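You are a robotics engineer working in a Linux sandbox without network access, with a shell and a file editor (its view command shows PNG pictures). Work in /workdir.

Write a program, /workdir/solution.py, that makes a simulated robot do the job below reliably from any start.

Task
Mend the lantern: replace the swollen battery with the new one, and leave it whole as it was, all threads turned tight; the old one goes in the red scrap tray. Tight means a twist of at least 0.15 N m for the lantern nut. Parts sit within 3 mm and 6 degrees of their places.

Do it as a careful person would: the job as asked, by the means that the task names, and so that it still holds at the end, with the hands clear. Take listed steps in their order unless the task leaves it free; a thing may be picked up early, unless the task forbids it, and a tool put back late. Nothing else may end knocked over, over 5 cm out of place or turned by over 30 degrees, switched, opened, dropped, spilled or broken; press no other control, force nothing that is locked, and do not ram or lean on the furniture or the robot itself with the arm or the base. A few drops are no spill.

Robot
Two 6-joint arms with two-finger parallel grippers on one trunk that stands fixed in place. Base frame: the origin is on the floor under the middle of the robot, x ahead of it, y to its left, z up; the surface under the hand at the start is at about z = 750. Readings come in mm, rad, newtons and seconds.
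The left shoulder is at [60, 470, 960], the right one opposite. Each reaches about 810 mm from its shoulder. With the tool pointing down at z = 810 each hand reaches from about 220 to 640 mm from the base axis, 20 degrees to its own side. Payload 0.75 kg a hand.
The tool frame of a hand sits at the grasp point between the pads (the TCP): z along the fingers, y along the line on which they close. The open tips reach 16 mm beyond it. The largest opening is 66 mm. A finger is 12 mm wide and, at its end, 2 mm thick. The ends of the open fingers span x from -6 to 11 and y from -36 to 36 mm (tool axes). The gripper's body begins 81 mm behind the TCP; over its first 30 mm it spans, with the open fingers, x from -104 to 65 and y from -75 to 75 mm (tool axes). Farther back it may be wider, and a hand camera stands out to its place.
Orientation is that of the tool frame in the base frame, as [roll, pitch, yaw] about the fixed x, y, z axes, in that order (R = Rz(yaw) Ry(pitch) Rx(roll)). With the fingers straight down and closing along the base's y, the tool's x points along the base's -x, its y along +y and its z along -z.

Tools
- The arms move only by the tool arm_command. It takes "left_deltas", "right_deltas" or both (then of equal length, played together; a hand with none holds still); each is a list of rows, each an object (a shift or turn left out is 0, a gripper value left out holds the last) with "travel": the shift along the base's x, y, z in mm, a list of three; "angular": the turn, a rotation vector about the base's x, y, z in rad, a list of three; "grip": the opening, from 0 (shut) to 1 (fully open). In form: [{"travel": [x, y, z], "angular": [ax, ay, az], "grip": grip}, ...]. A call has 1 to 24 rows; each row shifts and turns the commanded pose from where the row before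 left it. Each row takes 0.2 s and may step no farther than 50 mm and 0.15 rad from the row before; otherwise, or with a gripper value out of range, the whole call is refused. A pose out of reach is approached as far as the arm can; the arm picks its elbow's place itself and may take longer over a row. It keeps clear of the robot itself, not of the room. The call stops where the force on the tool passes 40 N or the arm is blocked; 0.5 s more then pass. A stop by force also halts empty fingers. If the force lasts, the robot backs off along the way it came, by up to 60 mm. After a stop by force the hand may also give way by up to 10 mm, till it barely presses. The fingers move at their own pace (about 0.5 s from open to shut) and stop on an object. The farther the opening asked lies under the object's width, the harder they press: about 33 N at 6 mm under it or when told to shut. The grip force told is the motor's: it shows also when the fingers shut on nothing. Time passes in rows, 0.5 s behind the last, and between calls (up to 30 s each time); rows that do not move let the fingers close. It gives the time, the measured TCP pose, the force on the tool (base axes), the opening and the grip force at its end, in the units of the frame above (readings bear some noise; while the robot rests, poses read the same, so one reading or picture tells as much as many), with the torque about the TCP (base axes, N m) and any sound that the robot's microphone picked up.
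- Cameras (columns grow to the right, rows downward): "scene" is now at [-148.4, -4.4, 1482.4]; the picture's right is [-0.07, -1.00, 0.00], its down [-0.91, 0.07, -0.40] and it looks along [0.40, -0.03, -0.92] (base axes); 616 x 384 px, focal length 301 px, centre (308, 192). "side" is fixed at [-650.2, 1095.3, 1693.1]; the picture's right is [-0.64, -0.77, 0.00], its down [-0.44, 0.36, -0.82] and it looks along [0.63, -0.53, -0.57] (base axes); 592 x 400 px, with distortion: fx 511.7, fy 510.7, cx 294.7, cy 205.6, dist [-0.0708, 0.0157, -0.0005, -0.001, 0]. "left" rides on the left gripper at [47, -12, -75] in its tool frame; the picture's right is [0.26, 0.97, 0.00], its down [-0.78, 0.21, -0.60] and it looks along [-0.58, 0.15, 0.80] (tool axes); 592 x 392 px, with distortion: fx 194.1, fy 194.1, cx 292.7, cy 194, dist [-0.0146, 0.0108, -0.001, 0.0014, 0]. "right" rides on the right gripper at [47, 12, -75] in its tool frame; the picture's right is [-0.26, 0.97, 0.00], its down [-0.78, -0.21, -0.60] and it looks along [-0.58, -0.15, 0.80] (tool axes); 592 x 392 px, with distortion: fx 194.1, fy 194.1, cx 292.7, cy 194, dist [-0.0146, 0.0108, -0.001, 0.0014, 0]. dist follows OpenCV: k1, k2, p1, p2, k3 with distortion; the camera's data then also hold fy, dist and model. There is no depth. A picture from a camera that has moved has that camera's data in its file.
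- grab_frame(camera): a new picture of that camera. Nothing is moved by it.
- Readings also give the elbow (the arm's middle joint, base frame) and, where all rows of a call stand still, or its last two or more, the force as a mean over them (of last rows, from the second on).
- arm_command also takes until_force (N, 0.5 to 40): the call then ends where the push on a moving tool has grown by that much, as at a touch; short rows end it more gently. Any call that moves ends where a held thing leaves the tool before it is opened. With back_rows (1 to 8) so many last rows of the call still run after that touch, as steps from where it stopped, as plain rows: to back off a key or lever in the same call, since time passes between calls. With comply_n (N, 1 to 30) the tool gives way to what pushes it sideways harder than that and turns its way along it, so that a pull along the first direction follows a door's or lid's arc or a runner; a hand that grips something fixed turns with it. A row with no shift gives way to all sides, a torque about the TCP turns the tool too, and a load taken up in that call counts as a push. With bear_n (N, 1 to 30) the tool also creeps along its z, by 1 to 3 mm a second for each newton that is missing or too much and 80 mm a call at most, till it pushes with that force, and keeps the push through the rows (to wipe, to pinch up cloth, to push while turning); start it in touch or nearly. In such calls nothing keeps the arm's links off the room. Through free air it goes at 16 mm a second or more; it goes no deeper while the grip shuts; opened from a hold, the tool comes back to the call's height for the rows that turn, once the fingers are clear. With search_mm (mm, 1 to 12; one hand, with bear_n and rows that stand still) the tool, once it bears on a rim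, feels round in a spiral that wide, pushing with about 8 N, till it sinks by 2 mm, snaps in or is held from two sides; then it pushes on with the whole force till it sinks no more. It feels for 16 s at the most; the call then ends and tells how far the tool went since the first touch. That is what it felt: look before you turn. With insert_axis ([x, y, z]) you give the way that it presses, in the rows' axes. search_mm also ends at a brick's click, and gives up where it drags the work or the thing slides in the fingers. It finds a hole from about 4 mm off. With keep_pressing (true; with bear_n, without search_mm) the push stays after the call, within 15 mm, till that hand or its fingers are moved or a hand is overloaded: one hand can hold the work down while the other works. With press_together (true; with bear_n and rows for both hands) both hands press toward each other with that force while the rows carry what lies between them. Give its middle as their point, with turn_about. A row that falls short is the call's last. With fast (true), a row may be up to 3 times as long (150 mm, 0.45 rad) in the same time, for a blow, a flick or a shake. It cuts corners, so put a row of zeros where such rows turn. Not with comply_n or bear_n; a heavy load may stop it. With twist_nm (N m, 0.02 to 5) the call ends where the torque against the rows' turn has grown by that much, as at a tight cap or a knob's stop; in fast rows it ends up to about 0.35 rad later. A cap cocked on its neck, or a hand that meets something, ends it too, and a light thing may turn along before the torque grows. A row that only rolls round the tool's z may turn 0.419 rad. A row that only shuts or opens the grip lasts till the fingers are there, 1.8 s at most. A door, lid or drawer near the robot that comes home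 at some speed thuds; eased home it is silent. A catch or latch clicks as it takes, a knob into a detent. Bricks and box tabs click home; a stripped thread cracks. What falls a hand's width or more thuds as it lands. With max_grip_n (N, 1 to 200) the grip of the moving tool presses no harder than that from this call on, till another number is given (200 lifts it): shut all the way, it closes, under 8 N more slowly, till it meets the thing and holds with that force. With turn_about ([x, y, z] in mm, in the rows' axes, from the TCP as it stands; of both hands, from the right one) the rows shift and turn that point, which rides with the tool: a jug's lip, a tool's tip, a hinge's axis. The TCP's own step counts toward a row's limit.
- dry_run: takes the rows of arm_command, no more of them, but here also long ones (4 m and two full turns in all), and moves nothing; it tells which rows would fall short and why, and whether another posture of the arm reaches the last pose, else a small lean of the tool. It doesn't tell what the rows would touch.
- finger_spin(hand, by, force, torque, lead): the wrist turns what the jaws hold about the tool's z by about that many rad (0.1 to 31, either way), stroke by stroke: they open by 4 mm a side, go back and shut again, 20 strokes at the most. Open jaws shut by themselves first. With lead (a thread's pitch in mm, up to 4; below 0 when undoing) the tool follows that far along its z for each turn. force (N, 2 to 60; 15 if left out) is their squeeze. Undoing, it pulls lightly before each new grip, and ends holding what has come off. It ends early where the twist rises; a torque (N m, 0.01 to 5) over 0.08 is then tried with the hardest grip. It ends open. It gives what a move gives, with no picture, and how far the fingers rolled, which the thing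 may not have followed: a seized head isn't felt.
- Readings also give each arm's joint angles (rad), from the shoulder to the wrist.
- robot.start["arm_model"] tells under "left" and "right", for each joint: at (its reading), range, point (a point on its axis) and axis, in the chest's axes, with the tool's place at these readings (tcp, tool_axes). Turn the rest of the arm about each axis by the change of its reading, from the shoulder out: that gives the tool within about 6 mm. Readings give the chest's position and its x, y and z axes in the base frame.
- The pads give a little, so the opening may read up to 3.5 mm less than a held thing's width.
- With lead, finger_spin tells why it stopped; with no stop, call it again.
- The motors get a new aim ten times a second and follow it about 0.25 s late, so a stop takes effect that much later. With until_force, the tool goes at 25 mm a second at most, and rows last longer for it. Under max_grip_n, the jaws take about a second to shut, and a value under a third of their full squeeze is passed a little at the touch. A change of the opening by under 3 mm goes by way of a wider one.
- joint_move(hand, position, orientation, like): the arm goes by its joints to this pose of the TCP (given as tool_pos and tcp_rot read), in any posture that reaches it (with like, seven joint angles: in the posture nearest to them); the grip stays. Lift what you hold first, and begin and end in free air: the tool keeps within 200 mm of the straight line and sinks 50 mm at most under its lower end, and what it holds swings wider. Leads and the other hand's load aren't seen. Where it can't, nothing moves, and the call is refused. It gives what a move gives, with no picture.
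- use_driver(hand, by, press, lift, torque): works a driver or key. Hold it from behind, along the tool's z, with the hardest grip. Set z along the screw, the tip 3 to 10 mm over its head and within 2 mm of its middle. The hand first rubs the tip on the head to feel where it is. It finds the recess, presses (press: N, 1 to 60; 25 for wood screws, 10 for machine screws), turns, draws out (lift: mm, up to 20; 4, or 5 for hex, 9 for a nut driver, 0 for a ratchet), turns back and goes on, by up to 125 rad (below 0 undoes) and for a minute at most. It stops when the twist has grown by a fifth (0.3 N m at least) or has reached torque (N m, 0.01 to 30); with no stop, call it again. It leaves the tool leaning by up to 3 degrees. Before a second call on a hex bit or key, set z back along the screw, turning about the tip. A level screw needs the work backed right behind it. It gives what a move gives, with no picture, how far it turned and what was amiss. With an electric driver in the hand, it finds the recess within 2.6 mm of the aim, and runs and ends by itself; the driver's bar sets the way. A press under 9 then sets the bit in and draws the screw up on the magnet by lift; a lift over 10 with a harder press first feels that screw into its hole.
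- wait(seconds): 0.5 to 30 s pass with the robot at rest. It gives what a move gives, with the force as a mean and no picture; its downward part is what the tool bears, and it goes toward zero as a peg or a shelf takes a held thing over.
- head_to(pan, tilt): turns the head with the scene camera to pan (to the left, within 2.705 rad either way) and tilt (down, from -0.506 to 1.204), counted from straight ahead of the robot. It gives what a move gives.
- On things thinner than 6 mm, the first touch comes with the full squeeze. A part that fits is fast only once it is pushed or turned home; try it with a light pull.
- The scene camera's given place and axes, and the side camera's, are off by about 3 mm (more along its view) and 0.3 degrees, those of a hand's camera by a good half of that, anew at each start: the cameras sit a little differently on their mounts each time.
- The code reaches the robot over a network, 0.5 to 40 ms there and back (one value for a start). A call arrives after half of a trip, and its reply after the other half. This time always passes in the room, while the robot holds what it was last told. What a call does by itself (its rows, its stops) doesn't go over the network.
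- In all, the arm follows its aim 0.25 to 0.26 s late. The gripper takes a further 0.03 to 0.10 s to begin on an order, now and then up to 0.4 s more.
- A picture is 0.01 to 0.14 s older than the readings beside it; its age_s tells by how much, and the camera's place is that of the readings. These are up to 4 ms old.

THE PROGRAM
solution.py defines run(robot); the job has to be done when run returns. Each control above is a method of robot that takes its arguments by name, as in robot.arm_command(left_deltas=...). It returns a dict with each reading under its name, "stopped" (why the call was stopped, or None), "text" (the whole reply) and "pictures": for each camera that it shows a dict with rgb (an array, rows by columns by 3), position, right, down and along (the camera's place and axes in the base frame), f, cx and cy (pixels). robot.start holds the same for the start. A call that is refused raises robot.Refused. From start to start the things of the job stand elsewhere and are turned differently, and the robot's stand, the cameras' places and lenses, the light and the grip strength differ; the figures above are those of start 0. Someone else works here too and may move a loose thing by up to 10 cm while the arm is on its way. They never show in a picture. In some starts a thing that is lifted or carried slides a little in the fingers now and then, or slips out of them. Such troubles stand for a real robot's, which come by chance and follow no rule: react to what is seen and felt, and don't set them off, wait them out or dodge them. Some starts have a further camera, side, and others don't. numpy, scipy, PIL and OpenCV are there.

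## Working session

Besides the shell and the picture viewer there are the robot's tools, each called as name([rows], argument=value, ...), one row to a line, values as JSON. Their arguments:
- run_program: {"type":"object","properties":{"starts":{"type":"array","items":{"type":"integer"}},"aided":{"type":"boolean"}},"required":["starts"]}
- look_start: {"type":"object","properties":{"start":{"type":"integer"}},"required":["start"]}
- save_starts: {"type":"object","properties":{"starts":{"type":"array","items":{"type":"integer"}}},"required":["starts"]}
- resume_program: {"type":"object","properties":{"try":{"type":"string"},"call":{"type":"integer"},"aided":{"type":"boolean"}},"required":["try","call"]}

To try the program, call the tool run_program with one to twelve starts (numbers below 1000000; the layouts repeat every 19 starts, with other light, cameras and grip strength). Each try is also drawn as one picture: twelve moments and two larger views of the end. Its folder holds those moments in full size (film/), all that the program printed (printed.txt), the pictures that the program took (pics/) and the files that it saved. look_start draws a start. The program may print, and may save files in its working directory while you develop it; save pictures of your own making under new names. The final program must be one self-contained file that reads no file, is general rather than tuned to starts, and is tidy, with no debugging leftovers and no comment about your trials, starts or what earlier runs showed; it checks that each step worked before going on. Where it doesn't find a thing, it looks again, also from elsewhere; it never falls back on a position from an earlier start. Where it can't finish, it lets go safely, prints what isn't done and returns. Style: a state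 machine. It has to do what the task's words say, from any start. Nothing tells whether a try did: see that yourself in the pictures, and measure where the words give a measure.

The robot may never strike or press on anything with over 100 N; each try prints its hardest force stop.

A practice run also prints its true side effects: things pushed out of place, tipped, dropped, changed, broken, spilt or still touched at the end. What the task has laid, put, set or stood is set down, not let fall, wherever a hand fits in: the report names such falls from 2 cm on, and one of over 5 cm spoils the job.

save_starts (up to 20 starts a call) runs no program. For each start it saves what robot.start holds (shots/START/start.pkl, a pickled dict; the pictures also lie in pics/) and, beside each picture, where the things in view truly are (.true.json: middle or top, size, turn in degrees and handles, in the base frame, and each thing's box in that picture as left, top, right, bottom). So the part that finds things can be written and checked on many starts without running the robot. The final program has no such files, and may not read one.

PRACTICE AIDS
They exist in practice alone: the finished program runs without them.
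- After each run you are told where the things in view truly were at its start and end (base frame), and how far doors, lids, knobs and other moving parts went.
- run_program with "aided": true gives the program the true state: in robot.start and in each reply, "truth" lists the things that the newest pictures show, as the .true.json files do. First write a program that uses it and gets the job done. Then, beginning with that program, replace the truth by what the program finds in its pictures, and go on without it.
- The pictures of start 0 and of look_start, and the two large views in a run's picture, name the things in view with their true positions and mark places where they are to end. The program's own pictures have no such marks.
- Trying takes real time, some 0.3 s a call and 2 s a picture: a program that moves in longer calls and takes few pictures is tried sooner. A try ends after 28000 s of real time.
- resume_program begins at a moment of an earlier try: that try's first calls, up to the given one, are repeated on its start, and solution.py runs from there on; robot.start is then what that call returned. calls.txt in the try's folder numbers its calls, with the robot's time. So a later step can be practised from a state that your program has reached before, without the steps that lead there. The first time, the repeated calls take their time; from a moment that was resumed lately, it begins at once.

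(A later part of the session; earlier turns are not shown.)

run_program(starts=[300,301,302,303,304,305,306,307,309,311,312,315])

```text
start 300: the program ran to its end; ended at 738 s after 550 calls; force stops 0; side effects: none; picture: runs/034_start300/film.png
truly, at the start (base frame, mm): lantern base middle [357.0, 118.0, 830.0], turned -75.0 degrees; new battery middle [333.0, -15.0, 788.0], turned -118.0 degrees; lantern deck middle [358.0, 118.0, 845.0], turned -75.0 degrees; lantern globe middle [358.0, 118.0, 864.0], turned -75.0 degrees; lantern nut middle [358.0, 118.0, 906.0], turned -75.0 degrees; red scrap tray inside top [447.0, -164.0, 754.0], turned -85.0 degrees; blue repair board middle [366.0, 152.0, 754.0], turned -90.0 degrees; red scrap tray middle [447.0, -164.0, 765.0], turned -85.0 degrees; driver chip middle [533.0, 130.0, 751.0], turned -50.0 degrees; tweezers middle [529.0, 22.0, 755.0], turned 76.0 degrees; tweezer leaf middle [531.0, 9.0, 754.0], turned to -0.0 degrees (shut 0.0, open 4.0); red probe lead middle [555.0, 112.0, 753.0]; red tester clip middle [584.0, 252.0, 755.0], turned -98.0 degrees; black probe lead middle [596.0, 219.0, 754.0]; red probe plug middle [595.0, 224.0, 754.0], turned -98.0 degrees; black tester clip middle [596.0, 309.0, 755.0], turned -56.0 degrees
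truly, at the end (base frame, mm): lantern base middle [347.0, 127.0, 830.0], turned -81.0 degrees; new battery middle [344.0, 153.0, 793.0], turned -81.0 degrees; lantern deck middle [348.0, 126.0, 845.0], turned -81.0 degrees; lantern globe middle [348.0, 126.0, 864.0], turned -78.0 degrees; lantern nut middle [348.0, 127.0, 906.0], turned 125.0 degrees; swollen battery middle [462.0, -160.0, 786.0], turned -152.0 degrees; red scrap tray inside top [448.0, -163.0, 754.0], turned -85.0 degrees; lantern leaflet middle [363.0, 643.0, 883.0], turned -94.0 degrees; short stand iron plug middle [537.0, -530.0, 801.0], turned 90.0 degrees; iron strip switch middle [536.0, -475.0, 781.0], turned to -12.0 degrees (shut -12.0, open 12.0); spring stand iron plug middle [537.0, -590.0, 801.0], turned 90.0 degrees; black crocodile clip middle [523.0, 561.0, 754.0], turned 176.0 degrees; blue repair board middle [366.0, 151.0, 754.0], turned -90.0 degrees
truly, parts that move: tweezer leaf turns from 0 (shut) to 4 (open) degrees: -0 at the start, -0 to -0 on the way, -0 at the end; iron strip switch turns from -12 (shut) to 12 (open) degrees: -12 at the start, -12 to -12 on the way, -12 at the end; pump release button slides from 0 (shut) to 3 (open) mm: -0 at the start, -0 to -0 on the way, -0 at the end
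The nut is on by 6.3 turns and tight with 0.31 N m.
The lantern is mended.

start 301: the program ran to its end; ended at 803 s after 592 calls; force stops 0; side effects: none; picture: runs/034_start301/film.png
truly, at the start (base frame, mm): lantern base middle [312.0, 57.0, 830.0], turned -117.0 degrees; new battery middle [356.0, -103.0, 788.0], turned -79.0 degrees; lantern deck middle [313.0, 57.0, 845.0], turned -117.0 degrees; lantern globe middle [313.0, 57.0, 864.0], turned -117.0 degrees; lantern nut middle [313.0, 57.0, 906.0], turned -117.0 degrees; red scrap tray inside top [334.0, -334.0, 754.0], turned -69.0 degrees; blue repair board middle [317.0, -2.0, 754.0], turned -89.0 degrees; tweezers middle [479.0, -128.0, 755.0], turned 76.0 degrees; tweezer leaf middle [481.0, -141.0, 754.0], turned to -0.0 degrees (shut 0.0, open 4.0); red probe lead middle [505.0, -38.0, 753.0]; red scrap tray middle [334.0, -334.0, 765.0], turned -69.0 degrees; red test probe middle [544.0, -54.0, 755.0], turned 97.0 degrees; thread seal tape spool middle [611.0, -80.0, 763.0], turned -90.0 degrees; amber screwdriver middle [614.0, -7.0, 757.0], turned -151.0 degrees; black probe lead middle [546.0, 69.0, 754.0]; red tester clip middle [534.0, 102.0, 755.0], turned -98.0 degrees
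truly, at the end (base frame, mm): lantern base middle [308.0, 61.0, 830.0], turned -119.0 degrees; new battery middle [322.0, 84.0, 793.0], turned -119.0 degrees; lantern deck middle [309.0, 61.0, 845.0], turned -119.0 degrees; lantern globe middle [309.0, 61.0, 864.0], turned -119.0 degrees; lantern nut middle [309.0, 61.0, 906.0], turned 125.0 degrees; swollen battery middle [336.0, -335.0, 786.0], turned 179.0 degrees; red scrap tray inside top [334.0, -334.0, 754.0], turned -69.0 degrees; lantern leaflet middle [318.0, 452.0, 883.0], turned -89.0 degrees; red scrap tray middle [334.0, -334.0, 765.0], turned -69.0 degrees; black crocodile clip middle [473.0, 411.0, 754.0], turned 176.0 degrees; green hook clip middle [489.0, 455.0, 753.0], turned 99.0 degrees; yellow hook clip middle [501.0, 457.0, 753.0], turned 96.0 degrees; bulb diffuser middle [495.0, 562.0, 768.0], turned -90.0 degrees; red hook clip middle [515.0, 446.0, 753.0], turned 103.0 degrees; usb lead socket middle [527.0, 474.0, 754.0], turned 95.0 degrees; iron strip switch middle [486.0, -625.0, 781.0], turned to -12.0 degrees (shut -12.0, open 12.0)
truly, parts that move: tweezer leaf turns from 0 (shut) to 4 (open) degrees: -0 at the start, -0 to -0 on the way, -0 at the end; iron strip switch turns from -12 (shut) to 12 (open) degrees: -12 at the start, -12 to -12 on the way, -12 at the end
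The nut is on by 6.3 turns and tight with 0.26 N m.
The lantern is mended.

start 302: the program ran to its end; ended at 868 s after 638 calls; force stops 0; side effects: none; picture: runs/034_start302/film.png
truly, at the start (base frame, mm): lantern base middle [341.0, 246.0, 830.0], turned -112.0 degrees; new battery middle [367.0, 24.0, 789.0], turned -15.0 degrees; lantern deck middle [342.0, 245.0, 845.0], turned -112.0 degrees; lantern globe middle [342.0, 245.0, 864.0], turned -112.0 degrees; lantern nut middle [342.0, 245.0, 906.0], turned -112.0 degrees; red scrap tray inside top [385.0, -129.0, 754.0], turned -98.0 degrees; red scrap tray middle [385.0, -129.0, 765.0], turned -98.0 degrees; blue repair board middle [353.0, 210.0, 754.0], turned -90.0 degrees; tweezers middle [529.0, 72.0, 755.0], turned 76.0 degrees; tweezer leaf middle [531.0, 59.0, 754.0], turned to -0.0 degrees (shut 0.0, open 4.0); red probe lead middle [555.0, 162.0, 753.0]; red test probe middle [594.0, 146.0, 755.0], turned 97.0 degrees; empty bulb housing middle [600.0, -172.0, 769.0], turned 71.0 degrees
truly, at the end (base frame, mm): lantern base middle [318.0, 244.0, 830.0], turned -120.0 degrees; new battery middle [331.0, 266.0, 793.0], turned -119.0 degrees; lantern deck middle [319.0, 243.0, 845.0], turned -120.0 degrees; lantern globe middle [318.0, 244.0, 864.0], turned -120.0 degrees; lantern nut middle [319.0, 244.0, 906.0], turned 78.0 degrees; swollen battery middle [389.0, -125.0, 786.0], turned -143.0 degrees; red scrap tray inside top [386.0, -129.0, 754.0], turned -98.0 degrees; lantern leaflet middle [351.0, 654.0, 883.0], turned -92.0 degrees; short stand iron plug middle [537.0, -480.0, 801.0], turned 90.0 degrees; spring stand iron plug middle [537.0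, -540.0, 801.0], turned 90.0 degrees; iron strip switch middle [536.0, -425.0, 781.0], turned to -12.0 degrees (shut -12.0, open 12.0); blue repair board middle [353.0, 209.0, 754.0], turned -90.0 degrees; black crocodile clip middle [523.0, 611.0, 754.0], turned 176.0 degrees
truly, parts that move: tweezer leaf turns from 0 (shut) to 4 (open) degrees: -0 at the start, -0 to -0 on the way, -0 at the end; iron strip switch turns from -12 (shut) to 12 (open) degrees: -12 at the start, -12 to -12 on the way, -12 at the end; pump release button slides from 0 (shut) to 3 (open) mm: -0 at the start, -0 to -0 on the way, -0 at the end
fit_deck: the place for the lantern deck is no longer free
The nut is on by 6.4 turns and tight with 0.26 N m.
The lantern is mended.

start 303: the program ran to its end; ended at 837 s after 582 calls; force stops 0; side effects: none; picture: runs/034_start303/film.png
truly, at the start (base frame, mm): lantern base middle [297.0, 112.0, 830.0], turned -113.0 degrees; new battery middle [318.0, 221.0, 788.0], turned 108.0 degrees; lantern deck middle [298.0, 111.0, 845.0], turned -113.0 degrees; lantern globe middle [298.0, 111.0, 864.0], turned -113.0 degrees; lantern nut middle [298.0, 111.0, 906.0], turned -113.0 degrees; red scrap tray inside top [403.0, -157.0, 754.0], turned -86.0 degrees; red scrap tray middle [403.0, -157.0, 765.0], turned -86.0 degrees; blue repair board middle [322.0, 154.0, 754.0], turned -88.0 degrees; tweezers middle [479.0, 22.0, 755.0], turned 76.0 degrees; tweezer leaf middle [481.0, 9.0, 754.0], turned to -0.0 degrees (shut 0.0, open 4.0); driver chip middle [483.0, 130.0, 751.0], turned -50.0 degrees; red probe lead middle [505.0, 112.0, 753.0]; red test probe middle [544.0, 96.0, 755.0], turned 97.0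 degrees; empty bulb housing middle [550.0, -222.0, 769.0], turned 71.0 degrees; desoldering pump middle [606.0, -125.0, 763.0], turned -173.0 degrees; bridge rectifier middle [612.0, 10.0, 752.0], turned -98.0 degrees
truly, at the end (base frame, mm): lantern base middle [289.0, 121.0, 830.0], turned -122.0 degrees; new battery middle [304.0, 142.0, 793.0], turned -122.0 degrees; lantern deck middle [289.0, 120.0, 845.0], turned -122.0 degrees; lantern globe middle [290.0, 120.0, 864.0], turned -123.0 degrees; lantern nut middle [290.0, 121.0, 906.0], turned 113.0 degrees; swollen battery middle [406.0, -155.0, 786.0], turned -131.0 degrees; red scrap tray inside top [403.0, -157.0, 754.0], turned -86.0 degrees; lantern leaflet middle [317.0, 598.0, 883.0], turned -91.0 degrees; short stand iron plug middle [487.0, -530.0, 801.0], turned 90.0 degrees; iron strip switch middle [486.0, -475.0, 781.0], turned to -12.0 degrees (shut -12.0, open 12.0); spring stand iron plug middle [487.0, -590.0, 801.0], turned 90.0 degrees; black crocodile clip middle [473.0, 561.0, 754.0], turned 176.0 degrees; green hook clip middle [489.0, 605.0, 753.0], turned 99.0 degrees; yellow hook clip middle [501.0, 607.0, 753.0], turned 96.0 degrees; red hook clip middle [515.0, 596.0, 753.0], turned 103.0 degrees; black tester clip middle [546.0, 309.0, 755.0], turned -56.0 degrees
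truly, parts that move: tweezer leaf turns from 0 (shut) to 4 (open) degrees: -0 at the start, -0 to -0 on the way, -0 at the end; iron strip switch turns from -12 (shut) to 12 (open) degrees: -12 at the start, -12 to -12 on the way, -12 at the end; pump release button slides from 0 (shut) to 3 (open) mm: -0 at the start, -0 to -0 on the way, -0 at the end
scrap_old_battery: the swollen battery has left the fingers
The nut is on by 6.3 turns and tight with 0.27 N m.
The lantern is mended.

start 304: the program ran to its end; ended at 641 s after 482 calls; force stops 0; side effects: none; picture: runs/034_start304/film.png
truly, at the start (base frame, mm): lantern base middle [274.0, 182.0, 830.0], turned -94.0 degrees; new battery middle [277.0, 13.0, 788.0], turned -97.0 degrees; lantern deck middle [275.0, 182.0, 845.0], turned -94.0 degrees; lantern globe middle [275.0, 182.0, 864.0], turned -94.0 degrees; lantern nut middle [275.0, 182.0, 906.0], turned -94.0 degrees; red scrap tray inside top [334.0, -127.0, 754.0], turned -68.0 degrees; red scrap tray middle [334.0, -127.0, 765.0], turned -68.0 degrees; tweezers middle [479.0, 72.0, 755.0], turned 76.0 degrees; tweezer leaf middle [482.0, 59.0, 754.0], turned to -0.0 degrees (shut 0.0, open 4.0); blue repair board middle [319.0, 194.0, 754.0], turned -90.0 degrees; driver chip middle [483.0, 180.0, 751.0], turned -50.0 degrees; red probe lead middle [505.0, 162.0, 753.0]; empty bulb housing middle [550.0, -172.0, 769.0], turned 71.0 degrees; red test probe middle [544.0, 146.0, 755.0], turned 97.0 degrees; desoldering pump middle [606.0, -75.0, 763.0], turned -173.0 degrees; thread seal tape spool middle [611.0, 120.0, 763.0], turned -90.0 degrees
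truly, at the end (base frame, mm): lantern base middle [269.0, 191.0, 830.0], turned -96.0 degrees; new battery middle [273.0, 217.0, 793.0], turned -96.0 degrees; lantern deck middle [270.0, 191.0, 845.0], turned -96.0 degrees; lantern globe middle [270.0, 191.0, 864.0], turned -96.0 degrees; lantern nut middle [270.0, 191.0, 906.0], turned 109.0 degrees; swollen battery middle [328.0, -115.0, 786.0], turned -92.0 degrees; red scrap tray inside top [334.0, -127.0, 754.0], turned -68.0 degrees; short stand iron plug middle [487.0, -480.0, 801.0], turned 90.0 degrees; spring stand iron plug middle [487.0, -540.0, 801.0], turned 90.0 degrees; lantern leaflet middle [327.0, 680.0, 883.0], turned -88.0 degrees; iron strip switch middle [486.0, -425.0, 781.0], turned to -12.0 degrees (shut -12.0, open 12.0); blue repair board middle [319.0, 193.0, 754.0], turned -90.0 degrees; black crocodile clip middle [473.0, 611.0, 754.0], turned 176.0 degrees; black tester clip middle [546.0, 359.0, 755.0], turned -56.0 degrees; red tester clip middle [534.0, 302.0, 755.0], turned -98.0 degrees; green hook clip lead middle [571.0, 500.0, 752.0]
truly, parts that move: tweezer leaf turns from 0 (shut) to 4 (open) degrees: -0 at the start, -0 to -0 on the way, -0 at the end; iron strip switch turns from -12 (shut) to 12 (open) degrees: -12 at the start, -12 to -12 on the way, -12 at the end; pump release button slides from 0 (shut) to 3 (open) mm: -0 at the start, -0 to -0 on the way, -0 at the end
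The nut is on by 6.3 turns and tight with 0.24 N m.
The lantern is mended.

start 305: the program ran to its end; ended at 767 s after 534 calls; force stops 0; side effects: none; picture: runs/034_start305/film.png
truly, at the start (base frame, mm): lantern base middle [310.0, 65.0, 830.0], turned -45.0 degrees; new battery middle [395.0, 107.0, 788.0], turned 89.0 degrees; lantern deck middle [310.0, 66.0, 845.0], turned -45.0 degrees; lantern globe middle [310.0, 66.0, 864.0], turned -45.0 degrees; lantern nut middle [310.0, 66.0, 906.0], turned -45.0 degrees; red scrap tray inside top [365.0, -304.0, 754.0], turned -86.0 degrees; blue repair board middle [326.0, 54.0, 754.0], turned -87.0 degrees; red tester clip middle [534.0, 152.0, 755.0], turned -98.0 degrees; red probe lead middle [505.0, 12.0, 753.0]; red probe plug middle [545.0, 124.0, 754.0], turned -98.0 degrees; black probe lead middle [546.0, 119.0, 754.0]; black tester clip middle [546.0, 209.0, 755.0], turned -56.0 degrees; faulty led board middle [587.0, 112.0, 778.0], turned -104.0 degrees; black probe plug middle [574.0, 197.0, 754.0], turned -56.0 degrees; tweezers middle [479.0, -78.0, 755.0], turned 76.0 degrees; red test probe middle [544.0, -4.0, 755.0], turned 97.0 degrees
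truly, at the end (base frame, mm): lantern base middle [309.0, 69.0, 830.0], turned -52.0 degrees; new battery middle [293.0, 90.0, 793.0], turned -52.0 degrees; lantern deck middle [310.0, 69.0, 845.0], turned -52.0 degrees; lantern globe middle [310.0, 69.0, 864.0], turned -53.0 degrees; lantern nut middle [309.0, 69.0, 906.0], turned 132.0 degrees; swollen battery middle [370.0, -303.0, 786.0], turned 27.0 degrees; red scrap tray inside top [365.0, -304.0, 754.0], turned -86.0 degrees; lantern leaflet middle [319.0, 501.0, 883.0], turned -92.0 degrees; red scrap tray middle [365.0, -304.0, 765.0], turned -86.0 degrees; iron strip switch middle [486.0, -575.0, 781.0], turned to -12.0 degrees (shut -12.0, open 12.0); short stand iron plug middle [487.0, -630.0, 801.0], turned 90.0 degrees; empty bulb housing middle [550.0, -322.0, 769.0], turned 71.0 degrees; spring stand iron plug middle [487.0, -690.0, 801.0], turned 90.0 degrees; green hook clip lead middle [571.0, 350.0, 752.0]
truly, parts that move: iron strip switch turns from -12 (shut) to 12 (open) degrees: -12 at the start, -12 to -12 on the way, -12 at the end; tweezer leaf turns from 0 (shut) to 4 (open) degrees: -0 at the start, -0 to -0 on the way, -0 at the end; pump release button slides from 0 (shut) to 3 (open) mm: -0 at the start, -0 to -0 on the way, -0 at the end
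The nut is on by 6.3 turns and tight with 0.27 N m.
The lantern is mended.

start 306: the program ran to its end; ended at 763 s after 565 calls; force stops 0; side effects: none; picture: runs/034_start306/film.png
truly, at the start (base frame, mm): lantern base middle [352.0, 116.0, 830.0], turned -62.0 degrees; new battery middle [365.0, 225.0, 788.0], turned -45.0 degrees; lantern deck middle [353.0, 117.0, 845.0], turned -62.0 degrees; lantern globe middle [353.0, 117.0, 864.0], turned -62.0 degrees; lantern nut middle [353.0, 117.0, 906.0], turned -62.0 degrees; red scrap tray inside top [377.0, -139.0, 754.0], turned -97.0 degrees; red scrap tray middle [377.0, -139.0, 765.0], turned -97.0 degrees; blue repair board middle [328.0, 162.0, 754.0], turned -87.0 degrees; tweezers middle [479.0, 22.0, 755.0], turned 76.0 degrees; tweezer leaf middle [481.0, 9.0, 754.0], turned to -0.0 degrees (shut 0.0, open 4.0); driver chip middle [483.0, 130.0, 751.0], turned -50.0 degrees; red probe lead middle [505.0, 112.0, 753.0]; red test probe middle [544.0, 96.0, 755.0], turned 97.0 degrees; desoldering pump middle [606.0, -125.0, 763.0], turned -173.0 degrees; empty bulb housing middle [550.0, -222.0, 769.0], turned 71.0 degrees; thread seal tape spool middle [611.0, 70.0, 763.0], turned -90.0 degrees
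truly, at the end (base frame, mm): lantern base middle [348.0, 120.0, 830.0], turned -66.0 degrees; new battery middle [338.0, 145.0, 793.0], turned -66.0 degrees; lantern deck middle [348.0, 120.0, 845.0], turned -66.0 degrees; lantern globe middle [348.0, 120.0, 864.0], turned -66.0 degrees; lantern nut middle [349.0, 121.0, 906.0], turned 154.0 degrees; swollen battery middle [381.0, -136.0, 786.0], turned -142.0 degrees; red scrap tray inside top [377.0, -139.0, 754.0], turned -97.0 degrees; lantern leaflet middle [305.0, 608.0, 883.0], turned -89.0 degrees; short stand iron plug middle [487.0, -530.0, 801.0], turned 90.0 degrees; iron strip switch middle [486.0, -475.0, 781.0], turned to -12.0 degrees (shut -12.0, open 12.0); spring stand iron plug middle [487.0, -590.0, 801.0], turned 90.0 degrees; black tester clip middle [546.0, 310.0, 755.0], turned -56.0 degrees; green hook clip lead middle [571.0, 450.0, 752.0]; blue repair board middle [328.0, 162.0, 754.0], turned -87.0 degrees; yellow hook clip lead middle [575.0, 453.0, 752.0]; red hook clip lead middle [584.0, 451.0, 752.0]
truly, parts that move: tweezer leaf turns from 0 (shut) to 4 (open) degrees: -0 at the start, -0 to -0 on the way, -0 at the end; iron strip switch turns from -12 (shut) to 12 (open) degrees: -12 at the start, -12 to -12 on the way, -12 at the end
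fit_deck: the left arm did not get there: stopped in row 10 (left hand): the held thing left the tool; the commanded pose is now the measured one
The nut is on by 6.3 turns and tight with 0.30 N m.
The lantern is mended.

start 307: the program ran to its end; ended at 944 s after 737 calls; force stops 0; side effects: none; picture: runs/034_start307/film.png
truly, at the start (base frame, mm): lantern base middle [495.0, 166.0, 830.0], turned -85.0 degrees; new battery middle [511.0, 54.0, 788.0], turned -35.0 degrees; lantern deck middle [496.0, 166.0, 845.0], turned -85.0 degrees; lantern globe middle [496.0, 166.0, 864.0], turned -85.0 degrees; lantern nut middle [496.0, 166.0, 906.0], turned -85.0 degrees; red scrap tray inside top [464.0, -284.0, 754.0], turned -66.0 degrees; blue repair board middle [452.0, 48.0, 754.0], turned -90.0 degrees; red scrap tray middle [464.0, -284.0, 765.0], turned -66.0 degrees
truly, at the end (base frame, mm): lantern base middle [490.0, 166.0, 830.0], turned -90.0 degrees; new battery middle [491.0, 192.0, 793.0], turned -90.0 degrees; lantern deck middle [491.0, 166.0, 845.0], turned -90.0 degrees; lantern globe middle [490.0, 166.0, 864.0], turned -90.0 degrees; lantern nut middle [491.0, 166.0, 906.0], turned 106.0 degrees; swollen battery middle [467.0, -283.0, 786.0], turned 24.0 degrees; red scrap tray inside top [464.0, -284.0, 754.0], turned -66.0 degrees; lantern leaflet middle [449.0, 533.0, 883.0], turned -89.0 degrees; red scrap tray middle [464.0, -284.0, 765.0], turned -66.0 degrees
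truly, parts that move: tweezer leaf turns from 0 (shut) to 4 (open) degrees: -0 at the start, -0 to -0 on the way, -0 at the end; iron strip switch turns from -12 (shut) to 12 (open) degrees: -12 at the start, -12 to -12 on the way, -12 at the end; pump release button slides from 0 (shut) to 3 (open) mm: -0 at the start, -0 to -0 on the way, -0 at the end
unscrew_nut: no arm can bring the lantern nut to a free spot
remove_deck: the left arm did not get there: stopped in row 13 (left hand): the held thing left the tool; the commanded pose is now the measured one
The nut is on by 6.4 turns and tight with 0.28 N m.
The lantern is mended.

start 309: the program ran to its end; ended at 719 s after 514 calls; force stops 0; side effects: none; picture: runs/034_start309/film.png
truly, at the start (base frame, mm): lantern base middle [302.0, 188.0, 830.0], turned -40.0 degrees; new battery middle [385.0, 80.0, 788.0], turned 71.0 degrees; lantern deck middle [303.0, 188.0, 845.0], turned -40.0 degrees; lantern globe middle [303.0, 188.0, 864.0], turned -40.0 degrees; lantern nut middle [303.0, 188.0, 906.0], turned -40.0 degrees; red scrap tray inside top [325.0, -214.0, 754.0], turned -62.0 degrees; blue repair board middle [321.0, 101.0, 754.0], turned -93.0 degrees; red scrap tray middle [325.0, -214.0, 765.0], turned -62.0 degrees; tweezers middle [479.0, -28.0, 755.0], turned 76.0 degrees; tweezer leaf middle [481.0, -41.0, 754.0], turned to -0.0 degrees (shut 0.0, open 4.0); lantern leaflet middle [328.0, 583.0, 883.0], turned -92.0 degrees; driver chip middle [483.0, 80.0, 751.0], turned -50.0 degrees; red probe lead middle [505.0, 62.0, 753.0]; black tester clip middle [546.0, 259.0, 755.0], turned -56.0 degrees; red tester clip middle [534.0, 202.0, 755.0], turned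 -98.0 degrees; red test probe middle [544.0, 46.0, 755.0], turned 97.0 degrees
truly, at the end (base frame, mm): lantern base middle [292.0, 195.0, 830.0], turned -46.0 degrees; new battery middle [275.0, 213.0, 793.0], turned -46.0 degrees; lantern deck middle [294.0, 195.0, 845.0], turned -46.0 degrees; lantern globe middle [294.0, 195.0, 864.0], turned -47.0 degrees; lantern nut middle [293.0, 195.0, 906.0], turned 159.0 degrees; swollen battery middle [329.0, -212.0, 786.0], turned -130.0 degrees; red scrap tray inside top [326.0, -214.0, 754.0], turned -62.0 degrees; lantern leaflet middle [328.0, 583.0, 883.0], turned -92.0 degrees; short stand iron plug middle [487.0, -580.0, 801.0], turned 90.0 degrees; iron strip switch middle [486.0, -525.0, 781.0], turned to -12.0 degrees (shut -12.0, open 12.0); black crocodile clip middle [473.0, 511.0, 754.0], turned 176.0 degrees; red scrap tray middle [326.0, -214.0, 765.0], turned -62.0 degrees; spring stand iron plug middle [487.0, -640.0, 801.0], turned 90.0 degrees; green hook clip middle [489.0, 555.0, 753.0], turned 99.0 degrees; yellow hook clip middle [501.0, 557.0, 753.0], turned 96.0 degrees; red hook clip middle [515.0, 546.0, 753.0], turned 103.0 degrees
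truly, parts that move: tweezer leaf turns from 0 (shut) to 4 (open) degrees: -0 at the start, -0 to -0 on the way, -0 at the end; iron strip switch turns from -12 (shut) to 12 (open) degrees: -12 at the start, -12 to -12 on the way, -12 at the end; pump release button slides from 0 (shut) to 3 (open) mm: -0 at the start, -0 to -0 on the way, -0 at the end
The nut is on by 6.3 turns and tight with 0.30 N m.
The lantern is mended.

start 311: the program ran to its end; ended at 438 s after 305 calls; force stops 0; side effects: none; picture: runs/034_start311/film.png
truly, at the start (base frame, mm): lantern base middle [366.0, 134.0, 830.0], turned -82.0 degrees; new battery middle [497.0, 258.0, 788.0], turned 24.0 degrees; lantern deck middle [367.0, 134.0, 845.0], turned -82.0 degrees; lantern globe middle [367.0, 134.0, 864.0], turned -82.0 degrees; lantern nut middle [367.0, 134.0, 906.0], turned -82.0 degrees; red scrap tray inside top [475.0, -197.0, 754.0], turned -82.0 degrees; blue repair board middle [419.0, 146.0, 754.0], turned -90.0 degrees; red scrap tray middle [475.0, -197.0, 765.0], turned -82.0 degrees; tweezers middle [579.0, 22.0, 755.0], turned 76.0 degrees; tweezer leaf middle [581.0, 9.0, 754.0], turned to -0.0 degrees (shut 0.0, open 4.0); driver chip middle [583.0, 130.0, 751.0], turned -50.0 degrees
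truly, at the end (base frame, mm): lantern base middle [364.0, 135.0, 830.0], turned -81.0 degrees; new battery middle [497.0, 258.0, 788.0], turned 24.0 degrees; lantern deck middle [411.0, 276.0, 795.0], turned -90.0 degrees; lantern globe middle [467.0, 145.0, 790.0], turned -45.0 degrees; lantern nut middle [492.0, 323.0, 764.0], turned -7.0 degrees; swollen battery middle [348.0, -6.0, 788.0], turned -90.0 degrees; red scrap tray inside top [475.0, -197.0, 754.0], turned -82.0 degrees; lantern leaflet middle [413.0, 630.0, 883.0], turned -93.0 degrees; short stand iron plug middle [587.0, -530.0, 801.0], turned 90.0 degrees; iron strip switch middle [586.0, -475.0, 781.0], turned to -12.0 degrees (shut -12.0, open 12.0); spring stand iron plug middle [587.0, -590.0, 801.0], turned 90.0 degrees; red scrap tray middle [475.0, -197.0, 765.0], turned -82.0 degrees
truly, parts that move: tweezer leaf turns from 0 (shut) to 4 (open) degrees: -0 at the start, -0 to -0 on the way, -0 at the end; iron strip switch turns from -12 (shut) to 12 (open) degrees: -12 at the start, -12 to -12 on the way, -12 at the end
scrap_old_battery: the swollen battery has left the fingers
scrap_old_battery: no arm can bring the lantern deck to a free spot
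scrap_old_battery: no arm can bring the lantern deck to a free spot
scrap_old_battery: the swollen battery has moved
scrap_old_battery: the swollen battery has moved
scrap_old_battery: the swollen battery has moved
scrap_old_battery: the swollen battery has moved
scrap_old_battery: the swollen battery has moved
Not done: scrap old battery, and all that follows it.

start 312: the program ran to its end; ended at 761 s after 547 calls; force stops 0; side effects: none; picture: runs/034_start312/film.png
truly, at the start (base frame, mm): lantern base middle [366.0, 276.0, 830.0], turned -72.0 degrees; new battery middle [402.0, -22.0, 788.0], turned 50.0 degrees; lantern deck middle [367.0, 276.0, 845.0], turned -72.0 degrees; lantern globe middle [367.0, 276.0, 864.0], turned -72.0 degrees; lantern nut middle [367.0, 276.0, 906.0], turned -72.0 degrees; red scrap tray inside top [292.0, -165.0, 754.0], turned -102.0 degrees; short stand iron plug middle [487.0, -530.0, 801.0], turned 90.0 degrees; iron strip switch middle [486.0, -475.0, 781.0], turned to -12.0 degrees (shut -12.0, open 12.0); spring stand iron plug middle [487.0, -590.0, 801.0], turned 90.0 degrees; spring stand iron cord middle [621.0, -498.0, 780.0]; worn green sponge middle [618.0, -412.0, 780.0]; short stand iron cord middle [631.0, -513.0, 771.0]; lantern leaflet middle [314.0, 631.0, 883.0], turned -86.0 degrees; bottle cap middle [716.0, -342.0, 913.0], turned -90.0 degrees; flux brush middle [641.0, -539.0, 770.0], turned -85.0 degrees; spare led board middle [670.0, -451.0, 793.0], turned -93.0 degrees
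truly, at the end (base frame, mm): lantern base middle [365.0, 279.0, 830.0], turned -78.0 degrees; new battery middle [361.0, 304.0, 793.0], turned -78.0 degrees; lantern deck middle [365.0, 280.0, 845.0], turned -78.0 degrees; lantern globe middle [365.0, 279.0, 864.0], turned -78.0 degrees; lantern nut middle [366.0, 279.0, 906.0], turned 98.0 degrees; swollen battery middle [293.0, -163.0, 786.0], turned -124.0 degrees; red scrap tray inside top [292.0, -165.0, 754.0], turned -102.0 degrees; lantern leaflet middle [314.0, 631.0, 883.0], turned -86.0 degrees; short stand iron plug middle [487.0, -530.0, 801.0], turned 90.0 degrees; iron strip switch middle [486.0, -475.0, 781.0], turned to -12.0 degrees (shut -12.0, open 12.0); spring stand iron plug middle [487.0, -590.0, 801.0], turned 90.0 degrees; black crocodile clip middle [473.0, 561.0, 754.0], turned 176.0 degrees; green hook clip middle [489.0, 605.0, 753.0], turned 99.0 degrees; red scrap tray middle [292.0, -165.0, 765.0], turned -102.0 degrees; yellow hook clip middle [501.0, 607.0, 753.0], turned 96.0 degrees; red hook clip middle [515.0, 596.0, 753.0], turned 103.0 degrees
truly, parts that move: iron strip switch turns from -12 (shut) to 12 (open) degrees: -12 at the start, -12 to -12 on the way, -12 at the end; tweezer leaf turns from 0 (shut) to 4 (open) degrees: -0 at the start, -0 to -0 on the way, -0 at the end; pump release button slides from 0 (shut) to 3 (open) mm: -0 at the start, -0 to -0 on the way, -0 at the end
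The nut is on by 6.2 turns and tight with 0.27 N m.
The lantern is mended.

start 315: the program ran to its end; ended at 802 s after 610 calls; force stops 0; side effects: none; picture: runs/034_start315/film.png
truly, at the start (base frame, mm): lantern base middle [406.0, 86.0, 830.0], turned -83.0 degrees; new battery middle [304.0, 155.0, 788.0], turned -103.0 degrees; lantern deck middle [407.0, 87.0, 845.0], turned -83.0 degrees; lantern globe middle [407.0, 87.0, 864.0], turned -83.0 degrees; lantern nut middle [407.0, 87.0, 906.0], turned -83.0 degrees; red scrap tray inside top [358.0, -193.0, 754.0], turned -95.0 degrees; red scrap tray middle [358.0, -193.0, 765.0], turned -95.0 degrees; blue repair board middle [366.0, 139.0, 754.0], turned -86.0 degrees; tweezers middle [529.0, 22.0, 755.0], turned 76.0 degrees; tweezer leaf middle [531.0, 9.0, 754.0], turned to -0.0 degrees (shut 0.0, open 4.0); red probe lead middle [555.0, 112.0, 753.0]; red test probe middle [594.0, 96.0, 755.0], turned 97.0 degrees
truly, at the end (base frame, mm): lantern base middle [402.0, 90.0, 830.0], turned -88.0 degrees; new battery middle [402.0, 116.0, 793.0], turned -88.0 degrees; lantern deck middle [403.0, 90.0, 845.0], turned -88.0 degrees; lantern globe middle [404.0, 90.0, 864.0], turned -87.0 degrees; lantern nut middle [403.0, 90.0, 906.0], turned 126.0 degrees; swollen battery middle [363.0, -190.0, 786.0], turned -138.0 degrees; red scrap tray inside top [359.0, -193.0, 754.0], turned -95.0 degrees; lantern leaflet middle [363.0, 606.0, 883.0], turned -95.0 degrees; short stand iron plug middle [537.0, -530.0, 801.0], turned 90.0 degrees; iron strip switch middle [536.0, -475.0, 781.0], turned to -12.0 degrees (shut -12.0, open 12.0); spring stand iron plug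 middle [537.0, -590.0, 801.0], turned 90.0 degrees; red scrap tray middle [359.0, -193.0, 765.0], turned -95.0 degrees; black crocodile clip middle [523.0, 561.0, 754.0], turned 176.0 degrees
truly, parts that move: tweezer leaf turns from 0 (shut) to 4 (open) degrees: -0 at the start, -0 to -0 on the way, -0 at the end; iron strip switch turns from -12 (shut) to 12 (open) degrees: -12 at the start, -12 to -12 on the way, -12 at the end
remove_deck: the lantern deck has left the fingers
The nut is on by 6.3 turns and tight with 0.29 N m.
The lantern is mended.
```

```bash
cd /workdir; ls runs | tail -15; cat runs/034_start311/printed.txt; cat runs/034_start311/calls.txt | cut -c1-160 | tail -80; ls runs/034_start311/pics | wc -l
```

```text
033_start221
033_start223
033_start242
034_start300
034_start301
034_start302
034_start303
034_start304
034_start305
034_start306
034_start307
034_start309
034_start311
034_start312
034_start315
scrap_old_battery: the swollen battery has left the fingers
scrap_old_battery: no arm can bring the lantern deck to a free spot
scrap_old_battery: no arm can bring the lantern deck to a free spot
scrap_old_battery: the swollen battery has moved
scrap_old_battery: the swollen battery has moved
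scrap_old_battery: the swollen battery has moved
scrap_old_battery: the swollen battery has moved
scrap_old_battery: the swollen battery has moved
Not done: scrap old battery, and all that follows it.
226 315.3 s arm_command
227 315.3 s grab_frame
228 317.3 s arm_command
229 318.2 s arm_command
230 319.1 s arm_command
231 320.1 s arm_command
232 321.4 s arm_command
233 321.4 s grab_frame
234 323.2 s arm_command
235 324.1 s arm_command
236 325.1 s arm_command
237 326.0 s arm_command
238 326.9 s arm_command
239 327.8 s arm_command
240 329.2 s arm_command
241 330.8 s arm_command
242 331.4 s arm_command
243 332.4 s arm_command
244 334.9 s arm_command
245 336.8 s arm_command
246 340.4 s arm_command
247 341.1 s joint_move
248 342.4 s head_to
249 342.4 s grab_frame
250 343.7 s head_to
251 343.7 s grab_frame
252 345.1 s head_to
253 345.1 s grab_frame
254 362.8 s head_to
255 362.9 s grab_frame
256 365.0 s head_to
257 365.0 s grab_frame
258 372.2 s arm_command
259 372.2 s grab_frame
260 373.5 s arm_command
261 374.2 s arm_command
262 375.1 s arm_command
263 376.1 s arm_command
264 378.2 s arm_command
265 379.0 s joint_move
266 380.0 s head_to
267 380.0 s grab_frame
268 387.1 s arm_command
269 387.1 s grab_frame
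270 388.4 s arm_command
271 389.1 s arm_command
272 390.0 s arm_command
273 390.9 s arm_command
274 393.1 s arm_command
275 393.8 s joint_move
276 394.8 s head_to
277 394.8 s grab_frame
278 401.9 s arm_command
279 401.9 s grab_frame
280 403.2 s arm_command
281 403.9 s arm_command
282 404.8 s arm_command
283 405.7 s arm_command
284 407.9 s arm_command
285 408.6 s joint_move
286 409.6 s head_to
287 409.6 s grab_frame
288 416.8 s arm_command
289 416.8 s grab_frame
290 418.1 s arm_command
291 418.9 s arm_command
292 419.8 s arm_command
293 420.7 s arm_command
294 422.8 s arm_command
295 423.6 s joint_move
296 424.6 s head_to
297 424.6 s grab_frame
298 431.5 s arm_command
299 431.5 s grab_frame
300 432.8 s arm_command
301 433.5 s arm_command
302 434.4 s arm_command
303 435.4 s arm_command
304 437.5 s arm_command
305 438.3 s joint_move
142
```

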